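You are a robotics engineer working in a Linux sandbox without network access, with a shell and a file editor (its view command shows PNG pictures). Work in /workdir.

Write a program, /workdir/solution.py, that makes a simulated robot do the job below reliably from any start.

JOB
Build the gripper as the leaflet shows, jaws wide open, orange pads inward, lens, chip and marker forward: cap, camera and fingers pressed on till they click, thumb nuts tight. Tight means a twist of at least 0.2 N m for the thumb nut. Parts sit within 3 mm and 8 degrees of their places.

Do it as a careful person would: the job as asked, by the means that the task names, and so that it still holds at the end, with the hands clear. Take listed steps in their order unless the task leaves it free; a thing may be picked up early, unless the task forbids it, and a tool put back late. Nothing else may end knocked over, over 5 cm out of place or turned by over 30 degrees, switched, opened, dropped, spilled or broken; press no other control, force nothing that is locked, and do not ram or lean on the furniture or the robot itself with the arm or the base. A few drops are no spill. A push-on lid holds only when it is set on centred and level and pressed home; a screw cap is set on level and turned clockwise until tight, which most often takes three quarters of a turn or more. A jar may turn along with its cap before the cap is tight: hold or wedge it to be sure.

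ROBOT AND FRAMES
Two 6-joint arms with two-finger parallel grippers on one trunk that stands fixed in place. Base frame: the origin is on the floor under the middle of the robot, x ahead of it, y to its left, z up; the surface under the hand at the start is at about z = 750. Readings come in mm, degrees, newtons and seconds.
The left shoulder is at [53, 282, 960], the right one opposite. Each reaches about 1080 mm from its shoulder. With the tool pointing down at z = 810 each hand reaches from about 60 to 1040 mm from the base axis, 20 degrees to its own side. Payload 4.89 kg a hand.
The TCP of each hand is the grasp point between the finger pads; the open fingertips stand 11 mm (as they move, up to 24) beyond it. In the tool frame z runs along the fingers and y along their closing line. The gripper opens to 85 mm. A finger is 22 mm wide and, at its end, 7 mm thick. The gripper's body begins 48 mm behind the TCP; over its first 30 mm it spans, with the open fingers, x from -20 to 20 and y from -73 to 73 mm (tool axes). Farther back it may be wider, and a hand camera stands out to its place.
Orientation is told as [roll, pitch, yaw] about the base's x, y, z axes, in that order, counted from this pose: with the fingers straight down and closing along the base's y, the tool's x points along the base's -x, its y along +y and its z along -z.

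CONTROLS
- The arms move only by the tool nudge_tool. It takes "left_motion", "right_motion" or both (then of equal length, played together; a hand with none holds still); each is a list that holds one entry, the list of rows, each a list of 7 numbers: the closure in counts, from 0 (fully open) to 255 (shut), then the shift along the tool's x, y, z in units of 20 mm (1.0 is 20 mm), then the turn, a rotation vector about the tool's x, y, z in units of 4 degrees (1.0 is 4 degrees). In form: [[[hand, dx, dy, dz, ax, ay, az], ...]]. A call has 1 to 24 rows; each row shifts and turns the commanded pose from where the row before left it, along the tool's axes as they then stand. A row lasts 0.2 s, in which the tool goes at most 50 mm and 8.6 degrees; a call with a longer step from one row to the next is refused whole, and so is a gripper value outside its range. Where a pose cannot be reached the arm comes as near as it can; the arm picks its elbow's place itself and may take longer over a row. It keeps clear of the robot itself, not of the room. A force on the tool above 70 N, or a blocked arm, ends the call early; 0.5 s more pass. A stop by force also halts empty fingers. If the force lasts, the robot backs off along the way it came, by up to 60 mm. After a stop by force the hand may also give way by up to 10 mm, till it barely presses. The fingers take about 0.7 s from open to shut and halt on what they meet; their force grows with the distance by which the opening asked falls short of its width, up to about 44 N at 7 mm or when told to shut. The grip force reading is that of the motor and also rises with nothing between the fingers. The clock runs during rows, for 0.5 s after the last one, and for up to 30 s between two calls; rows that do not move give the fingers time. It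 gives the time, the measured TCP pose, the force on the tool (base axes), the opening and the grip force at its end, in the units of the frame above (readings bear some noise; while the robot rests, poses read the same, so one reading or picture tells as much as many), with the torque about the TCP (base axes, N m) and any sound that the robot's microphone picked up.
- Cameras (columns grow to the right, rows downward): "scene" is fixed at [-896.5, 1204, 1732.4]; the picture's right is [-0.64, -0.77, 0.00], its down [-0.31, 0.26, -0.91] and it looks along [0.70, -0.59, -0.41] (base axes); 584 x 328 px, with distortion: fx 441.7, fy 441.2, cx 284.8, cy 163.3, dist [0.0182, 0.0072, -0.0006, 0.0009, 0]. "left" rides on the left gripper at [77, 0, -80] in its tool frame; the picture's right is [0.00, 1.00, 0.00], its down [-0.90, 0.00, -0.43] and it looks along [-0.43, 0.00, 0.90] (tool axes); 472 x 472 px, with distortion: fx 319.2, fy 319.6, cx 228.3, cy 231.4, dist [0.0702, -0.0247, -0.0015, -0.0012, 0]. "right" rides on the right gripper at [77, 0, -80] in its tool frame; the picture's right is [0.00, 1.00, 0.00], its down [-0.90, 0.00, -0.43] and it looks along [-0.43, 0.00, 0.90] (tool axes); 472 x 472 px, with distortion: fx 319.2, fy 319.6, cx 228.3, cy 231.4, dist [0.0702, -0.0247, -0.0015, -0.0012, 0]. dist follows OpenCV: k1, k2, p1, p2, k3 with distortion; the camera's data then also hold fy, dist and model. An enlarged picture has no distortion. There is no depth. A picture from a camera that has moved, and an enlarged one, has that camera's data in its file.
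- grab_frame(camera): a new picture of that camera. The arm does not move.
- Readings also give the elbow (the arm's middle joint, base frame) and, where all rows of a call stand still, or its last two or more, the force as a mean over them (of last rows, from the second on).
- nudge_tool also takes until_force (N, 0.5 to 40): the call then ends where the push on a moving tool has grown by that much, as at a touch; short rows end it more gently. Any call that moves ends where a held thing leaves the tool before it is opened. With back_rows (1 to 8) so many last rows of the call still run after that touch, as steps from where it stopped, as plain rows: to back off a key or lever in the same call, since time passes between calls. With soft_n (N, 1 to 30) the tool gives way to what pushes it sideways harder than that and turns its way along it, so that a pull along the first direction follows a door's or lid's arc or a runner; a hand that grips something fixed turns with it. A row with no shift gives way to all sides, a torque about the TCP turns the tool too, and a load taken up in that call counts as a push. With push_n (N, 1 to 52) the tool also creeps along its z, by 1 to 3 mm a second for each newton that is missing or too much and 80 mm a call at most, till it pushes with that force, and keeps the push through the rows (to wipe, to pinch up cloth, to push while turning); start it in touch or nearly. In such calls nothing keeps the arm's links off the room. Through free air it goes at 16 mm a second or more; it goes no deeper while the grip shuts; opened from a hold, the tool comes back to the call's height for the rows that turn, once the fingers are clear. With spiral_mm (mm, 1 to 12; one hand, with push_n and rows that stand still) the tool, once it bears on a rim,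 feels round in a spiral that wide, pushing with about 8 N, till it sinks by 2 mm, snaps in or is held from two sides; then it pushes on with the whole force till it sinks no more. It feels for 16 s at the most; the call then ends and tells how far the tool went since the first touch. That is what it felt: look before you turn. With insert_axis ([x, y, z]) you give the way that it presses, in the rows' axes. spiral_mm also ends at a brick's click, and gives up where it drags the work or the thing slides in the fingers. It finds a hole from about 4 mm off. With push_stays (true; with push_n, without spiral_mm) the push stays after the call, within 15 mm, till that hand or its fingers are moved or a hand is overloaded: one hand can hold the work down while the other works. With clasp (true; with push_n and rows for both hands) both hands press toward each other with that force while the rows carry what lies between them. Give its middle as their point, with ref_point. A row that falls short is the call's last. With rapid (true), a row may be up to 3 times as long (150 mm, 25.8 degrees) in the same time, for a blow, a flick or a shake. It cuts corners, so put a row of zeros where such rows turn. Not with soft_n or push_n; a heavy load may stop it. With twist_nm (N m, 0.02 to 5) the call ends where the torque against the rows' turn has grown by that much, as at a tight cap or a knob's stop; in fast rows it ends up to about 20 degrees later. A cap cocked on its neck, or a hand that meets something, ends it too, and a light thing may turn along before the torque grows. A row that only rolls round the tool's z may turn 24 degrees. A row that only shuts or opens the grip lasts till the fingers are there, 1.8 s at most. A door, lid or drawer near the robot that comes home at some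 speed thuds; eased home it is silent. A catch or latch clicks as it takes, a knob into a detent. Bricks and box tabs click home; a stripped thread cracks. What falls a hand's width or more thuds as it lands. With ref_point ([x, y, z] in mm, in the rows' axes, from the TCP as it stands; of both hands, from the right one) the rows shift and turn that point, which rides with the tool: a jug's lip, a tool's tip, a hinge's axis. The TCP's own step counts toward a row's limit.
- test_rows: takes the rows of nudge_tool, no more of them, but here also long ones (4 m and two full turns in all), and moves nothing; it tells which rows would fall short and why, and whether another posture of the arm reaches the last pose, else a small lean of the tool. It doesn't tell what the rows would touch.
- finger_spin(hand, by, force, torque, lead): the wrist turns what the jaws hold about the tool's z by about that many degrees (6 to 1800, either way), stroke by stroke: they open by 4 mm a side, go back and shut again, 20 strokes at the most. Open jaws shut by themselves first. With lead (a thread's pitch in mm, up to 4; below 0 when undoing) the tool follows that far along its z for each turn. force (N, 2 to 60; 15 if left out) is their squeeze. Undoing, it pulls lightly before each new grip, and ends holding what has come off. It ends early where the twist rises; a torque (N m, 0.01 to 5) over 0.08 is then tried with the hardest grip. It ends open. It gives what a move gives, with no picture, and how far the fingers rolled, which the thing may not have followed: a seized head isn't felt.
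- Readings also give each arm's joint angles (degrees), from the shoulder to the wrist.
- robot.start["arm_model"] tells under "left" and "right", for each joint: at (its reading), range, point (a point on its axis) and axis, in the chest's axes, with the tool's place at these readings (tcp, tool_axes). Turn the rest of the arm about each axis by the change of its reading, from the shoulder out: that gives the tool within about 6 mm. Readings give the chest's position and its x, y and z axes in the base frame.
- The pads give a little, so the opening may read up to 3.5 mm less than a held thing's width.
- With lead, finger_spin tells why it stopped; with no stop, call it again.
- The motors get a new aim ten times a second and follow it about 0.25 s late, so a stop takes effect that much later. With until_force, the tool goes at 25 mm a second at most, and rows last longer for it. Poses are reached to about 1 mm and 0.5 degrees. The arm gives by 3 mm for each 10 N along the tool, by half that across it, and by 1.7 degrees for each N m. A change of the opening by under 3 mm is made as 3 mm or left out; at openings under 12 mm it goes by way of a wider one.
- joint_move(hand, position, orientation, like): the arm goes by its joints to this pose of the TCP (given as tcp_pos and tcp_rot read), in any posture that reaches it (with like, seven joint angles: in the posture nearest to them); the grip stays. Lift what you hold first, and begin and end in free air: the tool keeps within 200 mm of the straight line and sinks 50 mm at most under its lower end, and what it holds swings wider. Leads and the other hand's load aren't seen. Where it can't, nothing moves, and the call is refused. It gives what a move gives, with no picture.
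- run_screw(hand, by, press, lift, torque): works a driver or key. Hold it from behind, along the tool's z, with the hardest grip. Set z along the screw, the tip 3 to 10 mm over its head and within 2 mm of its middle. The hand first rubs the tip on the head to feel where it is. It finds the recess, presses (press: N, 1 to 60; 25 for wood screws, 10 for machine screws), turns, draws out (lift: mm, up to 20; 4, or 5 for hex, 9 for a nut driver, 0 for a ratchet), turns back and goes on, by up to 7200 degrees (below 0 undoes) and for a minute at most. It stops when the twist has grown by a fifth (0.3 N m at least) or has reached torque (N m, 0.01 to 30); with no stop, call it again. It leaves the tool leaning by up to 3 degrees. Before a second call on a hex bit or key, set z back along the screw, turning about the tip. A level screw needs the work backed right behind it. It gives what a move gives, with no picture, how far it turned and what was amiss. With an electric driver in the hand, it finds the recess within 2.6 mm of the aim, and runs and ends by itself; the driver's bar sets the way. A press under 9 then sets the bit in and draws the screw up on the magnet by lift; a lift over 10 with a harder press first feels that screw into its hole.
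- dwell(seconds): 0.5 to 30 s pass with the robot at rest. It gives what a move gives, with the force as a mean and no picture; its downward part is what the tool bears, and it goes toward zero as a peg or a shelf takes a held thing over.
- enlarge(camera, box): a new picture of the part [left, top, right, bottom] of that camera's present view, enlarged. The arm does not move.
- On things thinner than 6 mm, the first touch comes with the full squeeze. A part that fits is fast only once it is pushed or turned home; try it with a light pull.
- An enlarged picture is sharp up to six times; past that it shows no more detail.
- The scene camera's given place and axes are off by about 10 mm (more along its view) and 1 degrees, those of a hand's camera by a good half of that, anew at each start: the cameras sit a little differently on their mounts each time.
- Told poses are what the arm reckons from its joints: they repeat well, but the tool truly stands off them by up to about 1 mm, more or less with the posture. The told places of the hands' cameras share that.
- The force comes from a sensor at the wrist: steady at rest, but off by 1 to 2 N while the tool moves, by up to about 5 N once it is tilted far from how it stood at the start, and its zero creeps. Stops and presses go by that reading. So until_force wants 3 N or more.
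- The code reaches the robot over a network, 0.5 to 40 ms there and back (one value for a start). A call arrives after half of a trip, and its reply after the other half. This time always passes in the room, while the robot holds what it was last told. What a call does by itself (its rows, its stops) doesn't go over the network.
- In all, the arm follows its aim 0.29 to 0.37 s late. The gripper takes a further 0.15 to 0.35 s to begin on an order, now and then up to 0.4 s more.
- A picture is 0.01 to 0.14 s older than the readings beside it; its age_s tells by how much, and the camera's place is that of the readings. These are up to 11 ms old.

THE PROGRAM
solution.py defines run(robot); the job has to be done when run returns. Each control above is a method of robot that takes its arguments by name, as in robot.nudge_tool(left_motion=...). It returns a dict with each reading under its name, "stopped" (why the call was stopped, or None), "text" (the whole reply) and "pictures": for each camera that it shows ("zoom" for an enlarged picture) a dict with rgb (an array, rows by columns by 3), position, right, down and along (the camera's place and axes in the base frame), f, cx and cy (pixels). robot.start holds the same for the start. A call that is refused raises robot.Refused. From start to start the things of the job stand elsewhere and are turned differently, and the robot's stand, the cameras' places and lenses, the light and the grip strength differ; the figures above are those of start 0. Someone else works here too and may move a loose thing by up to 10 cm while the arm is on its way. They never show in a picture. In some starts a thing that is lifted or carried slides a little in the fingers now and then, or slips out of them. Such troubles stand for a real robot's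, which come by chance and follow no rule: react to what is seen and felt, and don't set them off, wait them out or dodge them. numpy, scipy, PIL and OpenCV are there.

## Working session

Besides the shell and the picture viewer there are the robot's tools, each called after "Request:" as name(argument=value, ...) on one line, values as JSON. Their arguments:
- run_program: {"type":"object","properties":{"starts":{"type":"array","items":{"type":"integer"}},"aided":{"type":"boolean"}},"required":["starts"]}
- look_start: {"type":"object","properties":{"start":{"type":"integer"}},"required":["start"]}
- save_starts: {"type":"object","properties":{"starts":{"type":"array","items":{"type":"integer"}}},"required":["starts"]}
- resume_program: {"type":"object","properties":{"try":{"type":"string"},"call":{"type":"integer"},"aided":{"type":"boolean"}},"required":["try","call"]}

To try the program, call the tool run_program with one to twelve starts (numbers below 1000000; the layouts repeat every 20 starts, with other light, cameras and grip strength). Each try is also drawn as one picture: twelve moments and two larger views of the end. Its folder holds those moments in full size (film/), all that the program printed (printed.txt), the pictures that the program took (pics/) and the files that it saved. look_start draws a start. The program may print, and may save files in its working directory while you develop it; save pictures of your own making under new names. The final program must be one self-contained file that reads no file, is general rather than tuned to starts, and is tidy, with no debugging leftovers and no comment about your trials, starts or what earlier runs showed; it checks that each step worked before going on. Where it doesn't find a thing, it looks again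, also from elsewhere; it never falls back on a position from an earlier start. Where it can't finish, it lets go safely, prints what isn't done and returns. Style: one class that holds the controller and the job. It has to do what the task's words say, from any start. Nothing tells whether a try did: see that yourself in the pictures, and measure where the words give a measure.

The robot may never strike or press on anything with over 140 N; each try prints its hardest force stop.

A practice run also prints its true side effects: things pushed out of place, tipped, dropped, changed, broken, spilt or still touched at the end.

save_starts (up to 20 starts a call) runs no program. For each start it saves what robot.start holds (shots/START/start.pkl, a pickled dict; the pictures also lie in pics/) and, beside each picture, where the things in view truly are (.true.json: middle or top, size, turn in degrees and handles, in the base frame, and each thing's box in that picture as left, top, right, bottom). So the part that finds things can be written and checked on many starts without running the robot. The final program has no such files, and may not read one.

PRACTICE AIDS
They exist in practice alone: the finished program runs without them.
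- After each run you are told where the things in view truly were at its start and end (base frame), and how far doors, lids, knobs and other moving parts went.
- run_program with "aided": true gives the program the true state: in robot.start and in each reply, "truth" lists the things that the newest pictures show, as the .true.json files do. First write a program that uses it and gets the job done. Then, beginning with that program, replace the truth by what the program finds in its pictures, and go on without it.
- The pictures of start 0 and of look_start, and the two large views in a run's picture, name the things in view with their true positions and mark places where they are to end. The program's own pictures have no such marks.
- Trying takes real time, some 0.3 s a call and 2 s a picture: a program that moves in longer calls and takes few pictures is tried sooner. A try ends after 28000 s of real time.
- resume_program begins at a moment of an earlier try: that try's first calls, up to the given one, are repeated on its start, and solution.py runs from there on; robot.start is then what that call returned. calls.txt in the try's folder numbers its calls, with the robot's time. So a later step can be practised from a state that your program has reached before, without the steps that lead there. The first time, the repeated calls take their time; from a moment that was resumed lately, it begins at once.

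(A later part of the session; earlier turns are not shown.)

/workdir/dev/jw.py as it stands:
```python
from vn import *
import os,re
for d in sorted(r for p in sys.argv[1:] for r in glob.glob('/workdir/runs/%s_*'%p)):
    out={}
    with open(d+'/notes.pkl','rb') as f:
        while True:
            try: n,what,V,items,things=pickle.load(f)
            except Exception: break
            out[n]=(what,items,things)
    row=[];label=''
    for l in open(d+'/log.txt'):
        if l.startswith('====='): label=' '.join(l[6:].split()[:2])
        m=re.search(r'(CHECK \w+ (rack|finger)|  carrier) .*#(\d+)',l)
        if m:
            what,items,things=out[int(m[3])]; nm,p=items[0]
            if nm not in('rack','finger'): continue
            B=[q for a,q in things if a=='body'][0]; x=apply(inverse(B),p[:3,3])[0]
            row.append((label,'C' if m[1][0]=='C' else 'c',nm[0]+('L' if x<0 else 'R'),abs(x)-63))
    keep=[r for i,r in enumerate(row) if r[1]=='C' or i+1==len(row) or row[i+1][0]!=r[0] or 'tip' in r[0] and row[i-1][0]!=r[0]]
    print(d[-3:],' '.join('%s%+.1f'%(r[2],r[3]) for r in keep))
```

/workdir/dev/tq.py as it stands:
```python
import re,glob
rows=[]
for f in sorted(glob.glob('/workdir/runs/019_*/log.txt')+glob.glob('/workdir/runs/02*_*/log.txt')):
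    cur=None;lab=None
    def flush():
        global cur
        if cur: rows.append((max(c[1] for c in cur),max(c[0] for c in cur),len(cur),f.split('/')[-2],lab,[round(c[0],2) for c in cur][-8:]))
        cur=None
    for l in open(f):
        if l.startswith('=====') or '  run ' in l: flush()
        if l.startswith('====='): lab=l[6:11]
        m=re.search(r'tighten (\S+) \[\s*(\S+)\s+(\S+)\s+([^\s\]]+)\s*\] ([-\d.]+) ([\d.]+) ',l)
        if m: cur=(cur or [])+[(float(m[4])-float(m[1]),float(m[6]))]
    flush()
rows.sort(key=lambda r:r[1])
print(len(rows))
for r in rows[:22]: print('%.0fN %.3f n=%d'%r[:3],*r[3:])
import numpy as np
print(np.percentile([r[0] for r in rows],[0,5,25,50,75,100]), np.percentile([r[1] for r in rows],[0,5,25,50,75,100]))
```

```bash
cd /workdir && python3 dev/tq.py; nproc
```

```text
104
25N 0.190 n=20 026_start1006 front [0.18, 0.18, 0.15, 0.14, 0.11, 0.09, 0.07, -0.03]
24N 0.200 n=20 019_start253 rear  [0.19, 0.14, 0.17, 0.15, 0.1, 0.1, 0.03, 0.02]
24N 0.210 n=20 019_start253 rear  [0.16, 0.17, 0.12, 0.09, 0.08, 0.07, -0.02, 0.11]
28N 0.210 n=20 022_start311 rear  [0.07, -0.02, 0.04, 0.14, 0.18, 0.19, 0.21, 0.17]
24N 0.210 n=20 026_start1009 rear  [0.19, 0.17, 0.18, 0.13, 0.09, 0.11, 0.1, 0.01]
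30N 0.210 n=20 019_start242 rear  [0.09, 0.07, 0.07, 0.03, 0.0, 0.05, 0.15, 0.2]
25N 0.210 n=20 026_start1006 rear  [0.15, 0.14, 0.14, 0.13, 0.11, 0.13, 0.04, -0.05]
30N 0.220 n=20 019_start242 rear  [0.11, 0.08, 0.07, -0.04, 0.02, 0.12, 0.21, 0.19]
30N 0.220 n=20 019_start247 front [0.1, 0.21, 0.22, 0.15, 0.17, 0.12, 0.08, 0.11]
24N 0.220 n=20 019_start253 front [0.17, 0.12, 0.09, 0.07, 0.05, 0.01, 0.15, 0.22]
24N 0.220 n=20 019_start253 front [0.14, 0.16, 0.13, 0.13, 0.1, 0.07, -0.01, 0.11]
24N 0.220 n=20 019_start253 rear  [0.18, 0.19, 0.15, 0.16, 0.16, 0.11, 0.04, 0.03]
25N 0.220 n=20 022_start310 rear  [0.14, 0.19, 0.13, 0.09, 0.06, 0.05, -0.01, 0.1]
25N 0.220 n=20 026_start1006 rear  [0.16, 0.13, 0.14, 0.14, 0.11, 0.07, -0.01, 0.15]
30N 0.230 n=20 023_start322 front [0.07, 0.08, 0.01, 0.01, 0.12, 0.19, 0.2, 0.18]
25N 0.230 n=20 019_start253 rear  [0.13, 0.22, 0.2, 0.16, 0.17, 0.15, 0.12, 0.13]
25N 0.230 n=20 022_start310 rear  [0.12, 0.1, 0.07, 0.03, 0.04, 0.12, 0.18, 0.17]
25N 0.230 n=20 022_start310 rear  [0.13, 0.11, 0.09, 0.08, 0.02, 0.0, 0.14, 0.19]
29N 0.230 n=20 023_start322 front [0.02, 0.02, 0.15, 0.2, 0.22, 0.19, 0.16, 0.12]
29N 0.230 n=20 023_start322 front [0.09, 0.04, 0.01, 0.1, 0.19, 0.23, 0.19, 0.14]
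29N 0.240 n=20 019_start247 front [-0.05, 0.09, 0.18, 0.24, 0.19, 0.18, 0.18, 0.09]
29N 0.240 n=20 022_start311 rear  [0.04, 0.01, 0.08, 0.15, 0.22, 0.19, 0.2, 0.2]
[24.2   24.4   29.1   31.75  38.325 44.8  ] [0.19 0.21 0.24 0.28 0.32 0.36]
2
```

Request:
run_program(starts=[1006,253,310,1022,1023,242])

```text
start 1006: the program ran to its end; ended at 1446 s after 885 calls; force stops 0; side effects: none; picture: runs/030_start1006/film.png
truly, at the start (base frame, mm): gripper body middle [564.0, 32.0, 789.0], turned 12.0 degrees; gear motor middle [447.0, 469.0, 779.0], turned 162.0 degrees; pinion gear middle [451.0, 353.0, 764.0], turned 27.0 degrees; gear rack middle [543.0, 431.0, 774.0], turned -72.0 degrees; guide roller middle [504.0, 357.0, 764.0], turned 14.0 degrees; cover strip middle [621.0, -368.0, 760.0], turned -11.0 degrees; rubber fingertip middle [442.0, -228.0, 774.0], turned 29.0 degrees; gear rack middle [553.0, 286.0, 774.0], turned -88.0 degrees; guide roller middle [625.0, 388.0, 764.0], turned -88.0 degrees; cover strip middle [520.0, -192.0, 763.0], turned -87.0 degrees; rubber fingertip middle [608.0, -202.0, 774.0], turned 113.0 degrees; marker tile middle [580.0, -307.0, 785.0], turned -87.0 degrees; driver card middle [638.0, -304.0, 785.0], turned -87.0 degrees; shaft cap middle [437.0, 263.0, 765.0], turned 153.0 degrees; thumb nut middle [641.0, 341.0, 765.0], turned -124.0 degrees; gripper finger middle [640.0, -144.0, 769.0], turned 75.0 degrees
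truly, at the end (base frame, mm): gripper body middle [564.0, 32.0, 789.0], turned 12.0 degrees; gear motor middle [565.0, 30.0, 794.0], turned 12.0 degrees; pinion gear middle [565.0, 30.0, 802.0], turned -78.0 degrees; gear rack middle [592.0, 45.0, 812.0], turned 12.0 degrees; cover strip middle [556.0, 65.0, 814.0], turned 12.0 degrees; rubber fingertip middle [617.0, 40.0, 876.0], turned 12.0 degrees; gear rack middle [536.0, 13.0, 812.0], turned -167.0 degrees; cover strip middle [572.0, -7.0, 814.0], turned -168.0 degrees; rubber fingertip middle [512.0, 17.0, 876.0], turned -168.0 degrees; marker tile middle [532.0, -34.0, 797.0], turned 12.0 degrees; driver card middle [620.0, -17.0, 797.0], turned 11.0 degrees; shaft cap middle [565.0, 30.0, 815.0], turned 94.0 degrees; thumb nut middle [557.0, 65.0, 826.0], turned 172.0 degrees; gripper finger middle [624.0, 41.0, 844.0], turned 12.0 degrees; thumb nut middle [572.0, -7.0, 826.0], turned -130.0 degrees; gripper finger middle [505.0, 16.0, 844.0], turned -167.0 degrees
Trouble with the front rack: the rack has shifted too far in the fingers
Trouble with the driver card: the card was stopped or lost on its way: stopped in row 8 (right hand): the held thing left the tool; the commanded pose is now the measured one
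The gripper is built.
t 1446.0

start 253: the program ran to its end; ended at 1400 s after 869 calls; force stops 0; side effects: none; picture: runs/030_start253/film.png
truly, at the start (base frame, mm): gripper body middle [555.0, -35.0, 789.0], turned -169.0 degrees; gear motor middle [525.0, 409.0, 780.0], turned 35.0 degrees; pinion gear middle [483.0, 282.0, 764.0], turned 117.0 degrees; gear rack middle [622.0, 414.0, 774.0], turned -61.0 degrees; guide roller middle [535.0, 340.0, 764.0], turned 114.0 degrees; cover strip middle [485.0, -261.0, 763.0], turned -81.0 degrees; rubber fingertip middle [733.0, -319.0, 766.0], turned 84.0 degrees; gear rack middle [540.0, 194.0, 774.0], turned 79.0 degrees; guide roller middle [485.0, 336.0, 764.0], turned 104.0 degrees; cover strip middle [564.0, -255.0, 763.0], turned -97.0 degrees; rubber fingertip middle [565.0, -358.0, 774.0], turned 89.0 degrees; marker tile middle [624.0, -357.0, 785.0], turned -91.0 degrees; driver card middle [683.0, -357.0, 785.0], turned -91.0 degrees; shaft cap middle [710.0, 334.0, 765.0], turned -38.0 degrees; thumb nut middle [684.0, 275.0, 765.0], turned -92.0 degrees; gripper finger middle [702.0, -419.0, 765.0], turned 104.0 degrees
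truly, at the end (base frame, mm): gripper body middle [555.0, -35.0, 789.0], turned -169.0 degrees; gear motor middle [554.0, -33.0, 794.0], turned -79.0 degrees; pinion gear middle [554.0, -33.0, 802.0], turned 16.0 degrees; gear rack middle [582.0, -16.0, 812.0], turned 12.0 degrees; cover strip middle [548.0, 4.0, 814.0], turned 11.0 degrees; rubber fingertip middle [502.0, -43.0, 876.0], turned -169.0 degrees; gear rack middle [527.0, -48.0, 812.0], turned -169.0 degrees; cover strip middle [562.0, -68.0, 814.0], turned -169.0 degrees; rubber fingertip middle [606.0, -21.0, 876.0], turned 11.0 degrees; marker tile middle [588.0, 30.0, 797.0], turned -169.0 degrees; driver card middle [500.0, 14.0, 797.0], turned -169.0 degrees; shaft cap middle [554.0, -33.0, 815.0], turned -100.0 degrees; thumb nut middle [547.0, 4.0, 826.0], turned -146.0 degrees; gripper finger middle [613.0, -20.0, 844.0], turned 12.0 degrees; thumb nut middle [562.0, -68.0, 826.0], turned 114.0 degrees; gripper finger middle [496.0, -44.0, 844.0], turned -169.0 degrees
Trouble with the left fingertip: the tip was stopped or lost on its way: stopped in row 9 (right hand): the held thing left the tool; the commanded pose is now the measured one
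The gripper is built.
t 1400.1

start 310: the program ran to its end; ended at 1451 s after 915 calls; force stops 0; side effects: none; picture: runs/030_start310/film.png
truly, at the start (base frame, mm): gripper body middle [699.0, 93.0, 789.0], turned -154.0 degrees; gear motor middle [623.0, 482.0, 780.0], turned -80.0 degrees; pinion gear middle [769.0, 434.0, 764.0], turned 111.0 degrees; gear rack middle [700.0, 448.0, 774.0], turned -88.0 degrees; guide roller middle [764.0, 491.0, 764.0], turned -68.0 degrees; cover strip middle [588.0, -64.0, 761.0], turned -175.0 degrees; rubber fingertip middle [849.0, -212.0, 760.0], turned -16.0 degrees; gear rack middle [705.0, 326.0, 774.0], turned -88.0 degrees; guide roller middle [712.0, 524.0, 756.0], turned 68.0 degrees; cover strip middle [676.0, -142.0, 763.0], turned -90.0 degrees; rubber fingertip middle [686.0, -300.0, 774.0], turned -132.0 degrees; marker tile middle [730.0, -260.0, 785.0], turned -90.0 degrees; driver card middle [788.0, -260.0, 785.0], turned -90.0 degrees; shaft cap middle [647.0, 320.0, 765.0], turned -38.0 degrees; thumb nut middle [796.0, 356.0, 765.0], turned 141.0 degrees; gripper finger middle [610.0, -262.0, 769.0], turned -35.0 degrees
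truly, at the end (base frame, mm): gripper body middle [699.0, 93.0, 789.0], turned -154.0 degrees; gear motor middle [698.0, 96.0, 794.0], turned -154.0 degrees; pinion gear middle [698.0, 97.0, 802.0], turned 26.0 degrees; gear rack middle [720.0, 118.0, 812.0], turned 26.0 degrees; cover strip middle [714.0, 62.0, 814.0], turned -154.0 degrees; rubber fingertip middle [649.0, 72.0, 876.0], turned -152.0 degrees; gear rack middle [674.0, 74.0, 812.0], turned -152.0 degrees; cover strip middle [681.0, 129.0, 814.0], turned -154.0 degrees; rubber fingertip middle [745.0, 120.0, 876.0], turned 26.0 degrees; marker tile middle [714.0, 165.0, 797.0], turned -154.0 degrees; driver card middle [632.0, 127.0, 797.0], turned -154.0 degrees; shaft cap middle [698.0, 96.0, 815.0], turned -92.0 degrees; thumb nut middle [681.0, 129.0, 826.0], turned 94.0 degrees; gripper finger middle [751.0, 122.0, 844.0], turned 26.0 degrees; thumb nut middle [714.0, 63.0, 826.0], turned -164.0 degrees; gripper finger middle [643.0, 69.0, 844.0], turned -152.0 degrees
Trouble with the left finger: the right hand was stopped on its way: stopped in row 15 (right hand): the held thing left the tool; the commanded pose is now the measured one
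The gripper is built.
t 1451.2

start 1022: the program ran to its end; ended at 1411 s after 854 calls; force stops 0; side effects: none; picture: runs/030_start1022/film.png
truly, at the start (base frame, mm): gripper body middle [590.0, -78.0, 789.0], turned -146.0 degrees; gear motor middle [557.0, 376.0, 777.0], turned -120.0 degrees; pinion gear middle [652.0, 323.0, 764.0], turned 73.0 degrees; gear rack middle [738.0, 365.0, 773.0], turned 25.0 degrees; guide roller middle [514.0, 289.0, 758.0], turned -94.0 degrees; cover strip middle [522.0, -294.0, 762.0], turned -43.0 degrees; rubber fingertip middle [504.0, -410.0, 761.0], turned -85.0 degrees; gear rack middle [576.0, 96.0, 771.0], turned 83.0 degrees; guide roller middle [640.0, 271.0, 764.0], turned 153.0 degrees; cover strip middle [626.0, -292.0, 763.0], turned -90.0 degrees; rubber fingertip middle [603.0, -422.0, 774.0], turned 175.0 degrees; marker tile middle [680.0, -410.0, 785.0], turned -90.0 degrees; driver card middle [738.0, -410.0, 785.0], turned -90.0 degrees; shaft cap middle [662.0, 179.0, 765.0], turned -92.0 degrees; thumb nut middle [728.0, 296.0, 765.0], turned -65.0 degrees; gripper finger middle [790.0, -399.0, 761.0], turned -157.0 degrees
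truly, at the end (base frame, mm): gripper body middle [590.0, -78.0, 789.0], turned -145.0 degrees; gear motor middle [589.0, -76.0, 794.0], turned 125.0 degrees; pinion gear middle [588.0, -76.0, 802.0], turned 36.0 degrees; gear rack middle [569.0, -101.0, 812.0], turned -145.0 degrees; cover strip middle [610.0, -107.0, 814.0], turned 35.0 degrees; rubber fingertip middle [544.0, -107.0, 876.0], turned -144.0 degrees; gear rack middle [608.0, -51.0, 812.0], turned 34.0 degrees; cover strip middle [567.0, -46.0, 814.0], turned 35.0 degrees; rubber fingertip middle [632.0, -47.0, 876.0], turned 34.0 degrees; marker tile middle [595.0, -6.0, 797.0], turned -146.0 degrees; driver card middle [519.0, -55.0, 797.0], turned -146.0 degrees; shaft cap middle [589.0, -76.0, 815.0], turned -128.0 degrees; thumb nut middle [567.0, -46.0, 826.0], turned -114.0 degrees; gripper finger middle [638.0, -43.0, 844.0], turned 34.0 degrees; thumb nut middle [609.0, -106.0, 826.0], turned -175.0 degrees; gripper finger middle [539.0, -111.0, 844.0], turned -145.0 degrees
The gripper is built.
t 1410.5

start 1023: the program ran to its end; ended at 1273 s after 783 calls; force stops 0; side effects: none; picture: runs/030_start1023/film.png
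truly, at the start (base frame, mm): gripper body middle [510.0, -10.0, 789.0], turned 13.0 degrees; gear motor middle [476.0, 370.0, 780.0], turned -81.0 degrees; pinion gear middle [425.0, 244.0, 763.0], turned 154.0 degrees; gear rack middle [565.0, 425.0, 772.0], turned -12.0 degrees; guide roller middle [644.0, 401.0, 764.0], turned -122.0 degrees; cover strip middle [449.0, -219.0, 763.0], turned 88.0 degrees; rubber fingertip middle [444.0, -425.0, 766.0], turned -2.0 degrees; gear rack middle [555.0, 238.0, 774.0], turned -89.0 degrees; guide roller middle [554.0, 352.0, 764.0], turned -52.0 degrees; cover strip middle [574.0, -251.0, 763.0], turned -99.0 degrees; rubber fingertip middle [498.0, -332.0, 774.0], turned -2.0 degrees; marker tile middle [580.0, -360.0, 785.0], turned -90.0 degrees; driver card middle [638.0, -360.0, 785.0], turned -90.0 degrees; shaft cap middle [677.0, 285.0, 762.0], turned -16.0 degrees; thumb nut middle [610.0, 337.0, 765.0], turned 160.0 degrees; gripper finger middle [411.0, -339.0, 764.0], turned -128.0 degrees
truly, at the end (base frame, mm): gripper body middle [510.0, -10.0, 789.0], turned 13.0 degrees; gear motor middle [511.0, -12.0, 794.0], turned -167.0 degrees; pinion gear middle [511.0, -12.0, 802.0], turned 104.0 degrees; gear rack middle [539.0, 3.0, 812.0], turned 13.0 degrees; cover strip middle [503.0, 24.0, 814.0], turned 13.0 degrees; rubber fingertip middle [564.0, -1.0, 876.0], turned 13.0 degrees; gear rack middle [484.0, -28.0, 812.0], turned -166.0 degrees; cover strip middle [520.0, -49.0, 814.0], turned -167.0 degrees; rubber fingertip middle [459.0, -25.0, 876.0], turned -167.0 degrees; marker tile middle [479.0, -76.0, 797.0], turned 13.0 degrees; driver card middle [568.0, -58.0, 797.0], turned 13.0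 degrees; shaft cap middle [511.0, -12.0, 815.0], turned -85.0 degrees; thumb nut middle [519.0, -49.0, 826.0], turned 102.0 degrees; gripper finger middle [453.0, -26.0, 844.0], turned -166.0 degrees; thumb nut middle [503.0, 23.0, 826.0], turned -159.0 degrees; gripper finger middle [570.0, 1.0, 844.0], turned 13.0 degrees
The gripper is built.
t 1273.0

start 242: the program ran to its end; ended at 1417 s after 926 calls; force stops 0; side effects: none; picture: runs/030_start242/film.png
truly, at the start (base frame, mm): gripper body middle [590.0, -78.0, 789.0], turned -146.0 degrees; gear motor middle [557.0, 376.0, 777.0], turned -120.0 degrees; pinion gear middle [652.0, 323.0, 764.0], turned 73.0 degrees; gear rack middle [738.0, 365.0, 773.0], turned 25.0 degrees; guide roller middle [514.0, 289.0, 758.0], turned -94.0 degrees; cover strip middle [522.0, -294.0, 762.0], turned -43.0 degrees; rubber fingertip middle [504.0, -410.0, 761.0], turned -85.0 degrees; gear rack middle [576.0, 96.0, 771.0], turned 83.0 degrees; guide roller middle [640.0, 271.0, 764.0], turned 153.0 degrees; cover strip middle [626.0, -292.0, 763.0], turned -90.0 degrees; rubber fingertip middle [603.0, -422.0, 774.0], turned 175.0 degrees; marker tile middle [680.0, -410.0, 785.0], turned -90.0 degrees; driver card middle [738.0, -410.0, 785.0], turned -90.0 degrees; shaft cap middle [662.0, 179.0, 765.0], turned -92.0 degrees; thumb nut middle [728.0, 296.0, 765.0], turned -65.0 degrees; gripper finger middle [790.0, -399.0, 761.0], turned -157.0 degrees
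truly, at the end (base frame, mm): gripper body middle [590.0, -78.0, 789.0], turned -146.0 degrees; gear motor middle [588.0, -77.0, 794.0], turned 125.0 degrees; pinion gear middle [588.0, -77.0, 802.0], turned 35.0 degrees; gear rack middle [569.0, -102.0, 812.0], turned -146.0 degrees; cover strip middle [609.0, -107.0, 814.0], turned 35.0 degrees; rubber fingertip middle [544.0, -107.0, 876.0], turned -146.0 degrees; gear rack middle [608.0, -52.0, 812.0], turned 35.0 degrees; cover strip middle [567.0, -45.0, 814.0], turned 35.0 degrees; rubber fingertip middle [633.0, -46.0, 876.0], turned 35.0 degrees; marker tile middle [594.0, -6.0, 797.0], turned -146.0 degrees; driver card middle [518.0, -55.0, 797.0], turned -146.0 degrees; shaft cap middle [588.0, -77.0, 815.0], turned -128.0 degrees; thumb nut middle [567.0, -46.0, 826.0], turned -109.0 degrees; gripper finger middle [638.0, -43.0, 844.0], turned 35.0 degrees; thumb nut middle [609.0, -107.0, 826.0], turned -116.0 degrees; gripper finger middle [539.0, -111.0, 844.0], turned -145.0 degrees
Trouble with the rear nut: the left hand was stopped on its way: stopped in row 5 (left hand): the held thing left the tool; the commanded pose is now the measured one
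The gripper is built.
t 1416.9
```

```bash
cd /workdir; sed -e "s#glob.glob('/workdir/runs/019_\*/log.txt')+glob.glob('/workdir/runs/02\*_\*/log.txt')#glob.glob('/workdir/runs/030_*/log.txt')#" dev/tq.py > /tmp/tq.py; python3 /tmp/tq.py; python3 dev/jw.py 030; grep -h "  draw rack" runs/030_*/log.txt | cut -c1-170; grep -h "TROUBLE" runs/030_*/log.txt | cut -c1-200; grep -h -i "crack" runs/030_*/log.txt | head
```

```text
12
30N 0.300 n=20 030_start242 rear  [0.04, 0.17, 0.27, 0.25, 0.23, 0.22, 0.16, 0.13]
26N 0.300 n=20 030_start310 rear  [0.07, 0.04, 0.19, 0.29, 0.28, 0.25, 0.24, 0.19]
25N 0.320 n=20 030_start1006 rear  [0.32, 0.27, 0.26, 0.18, 0.17, 0.18, 0.11, 0.09]
25N 0.320 n=20 030_start310 front [0.24, 0.24, 0.21, 0.19, 0.13, 0.13, 0.08, 0.06]
24N 0.330 n=20 030_start253 front [0.11, 0.03, 0.1, 0.2, 0.33, 0.27, 0.21, 0.19]
37N 0.350 n=5 030_start1022 front [0.2, 0.19, 0.25, 0.23, 0.35]
25N 0.350 n=2 030_start1006 front [0.29, 0.35]
24N 0.350 n=19 030_start253 rear  [0.2, 0.17, 0.14, 0.12, 0.04, 0.14, 0.24, 0.35]
43N 0.360 n=12 030_start1023 front [0.1, 0.14, 0.14, 0.18, 0.2, 0.22, 0.29, 0.36]
30N 0.370 n=14 030_start242 front [0.15, 0.1, 0.08, -0.02, 0.13, 0.21, 0.25, 0.37]
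43N 0.380 n=11 030_start1023 rear  [0.2, 0.17, 0.1, 0.04, 0.19, 0.24, 0.33, 0.38]
37N 0.410 n=5 030_start1022 rear  [0.13, 0.25, 0.26, 0.3, 0.41]
[24.3   24.41  25.    27.75  37.125 43.4  ] [0.3    0.3    0.32   0.35   0.3625 0.41  ]
006 rL+0.2 rR+0.3 fL+0.1 fR+0.1 fL-1.1 fL+0.6 fR+0.1 fL+1.8 fR+0.3
022 rL+0.0 rR+0.6 fL+0.1 fR-0.2 fL+0.1 fL-0.4 fR+0.0 fL-0.4 fR+0.4
023 rL+0.2 rR+0.4 fL+0.0 fR+0.2 fL-0.1 fL-0.2 fR+0.0 fL-0.3 fR+0.3
242 rL+0.3 rR+0.2 fL+0.5 fR+0.6 fL+0.5 fL-0.0 fR+0.7 fL-0.1 fR+0.6
253 rL+0.2 rR-1.5 fL-1.1 fR-0.7 fL-1.1 fL-0.4 fR-0.7 fL-0.4 fR+1.0
310 rL+0.3 rR+0.5 fL+1.2 fR-0.1 fL+0.4 fL+0.4 fR+0.0 fL-0.3 fR+0.3
268/441   draw rack -0.04 -0.04 None [-0.60 0.90 -0.10] 
296/481   draw rack -0.28 -0.28 None [0.00 0.30 4.30] 
217/358   draw rack -0.29 -0.20 None [-0.30 -0.40 0.20] 
246/402   draw rack 0.34 -0.46 None [0.40 -0.20 0.00] 
218/348   draw rack 0.49 -1.27 None [0.20 0.40 -0.50] 
246/390   draw rack 0.17 -0.32 None [-0.70 0.60 4.50] 
219/341   draw rack 0.22 -0.74 None [0.40 0.00 1.70] 
248/383   draw rack 0.53 0.33 None [1.20 1.20 5.50] 
198/337   draw rack 0.33 -0.11 None [-2.00 0.30 6.90] 
227/395   draw rack 1.20 1.24 None [-2.40 10.80 9.10] 
197/326   draw rack -0.37 -0.46 None [-0.90 0.00 3.90] 
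227/366   draw rack -0.20 -1.18 None [0.10 0.30 0.10] 
209/344 TROUBLE RuntimeError('the rack has shifted too far in the fingers')  
617/1019 TROUBLE RuntimeError('the card was stopped or lost on its way: stopped in row 8 (right hand): the held thing left the tool; the commanded pose is now the measured one')  
463/704 TROUBLE RuntimeError('the left hand was stopped on its way: stopped in row 5 (left hand): the held thing left the tool; the commanded pose is now the measured one')  
763/1227 TROUBLE RuntimeError('the tip was stopped or lost on its way: stopped in row 9 (right hand): the held thing left the tool; the commanded pose is now the measured one')  
682/1078 TROUBLE RuntimeError('the right hand was stopped on its way: stopped in row 15 (right hand): the held thing left the tool; the commanded pose is now the measured one')  
```

```bash
cd /workdir && python3 dev/ends.py 030; cat dev/ends.py
```

```text
import sys,glob,re
from PIL import Image,ImageDraw
runs=sorted(glob.glob('/workdir/runs/%s_*'%sys.argv[1]))
S=400; sheet=Image.new('RGB',(4*S,S*((len(runs)+1)//2)))
for i,r in enumerate(runs):
    z=sorted(glob.glob(r+'/pics/*_zoom.png'),key=lambda f:int(f.split('/')[-1].split('_')[0]))
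    for j,f in enumerate((z[-3],z[-1])):
        im=Image.open(f).convert('RGB').resize((S,S)); ImageDraw.Draw(im).text((4,4),r.split('start')[-1],fill=(255,0,0))
        sheet.paste(im,((i%2*2+j)*S,i//2*S))
sheet.save('/workdir/pics/a.png')
```

View /workdir/pics/a.png

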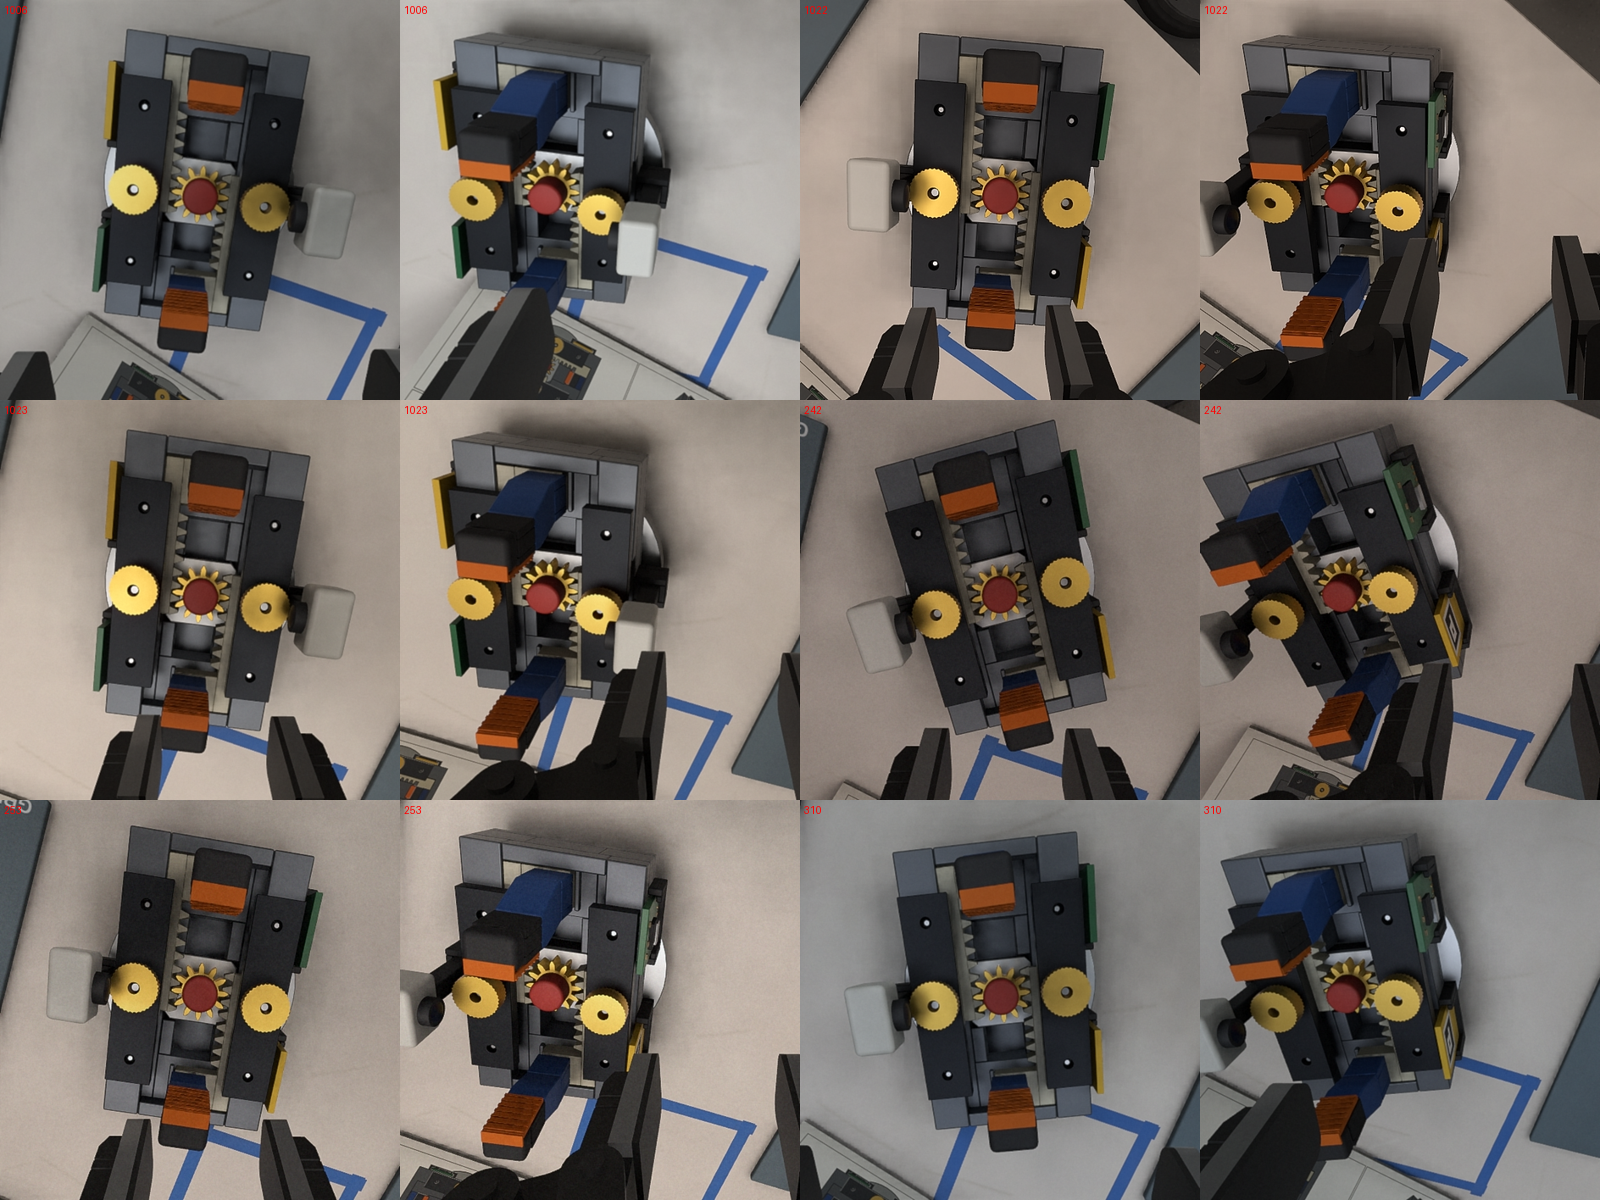

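```bash
cd /workdir && python3 dev/final.py install && cp solution.py dev/final_v2.py && md5sum solution.py && python3 -c "import ast;ast.parse(open('solution.py').read())" && grep -n "open(\|pickle\|truth\|note" solution.py | head; ls runs | grep -c start11
```

```text
undefined set()
2080 lines; longest 132 ; over 130: 7 ; over 140: 0
c906bfb73cbbf3d61ed12f7e906142a5  solution.py
1947:    def short_of_open(self, part):
1951:    def draw_open(self, hand):
1954:        self.move(hand, pose(part.place[:3, 0] * (self.short_of_open(part) + 0.5)) @ self.arms[hand].aim, pace=1, until_force=6)
1973:            self.draw_open(hand)
2006:        return fit.merit > 0.25 and self.in_seat(todo, fit) and (part.name != 'tip' or self.short_of_open(fit) < 2)
14
```

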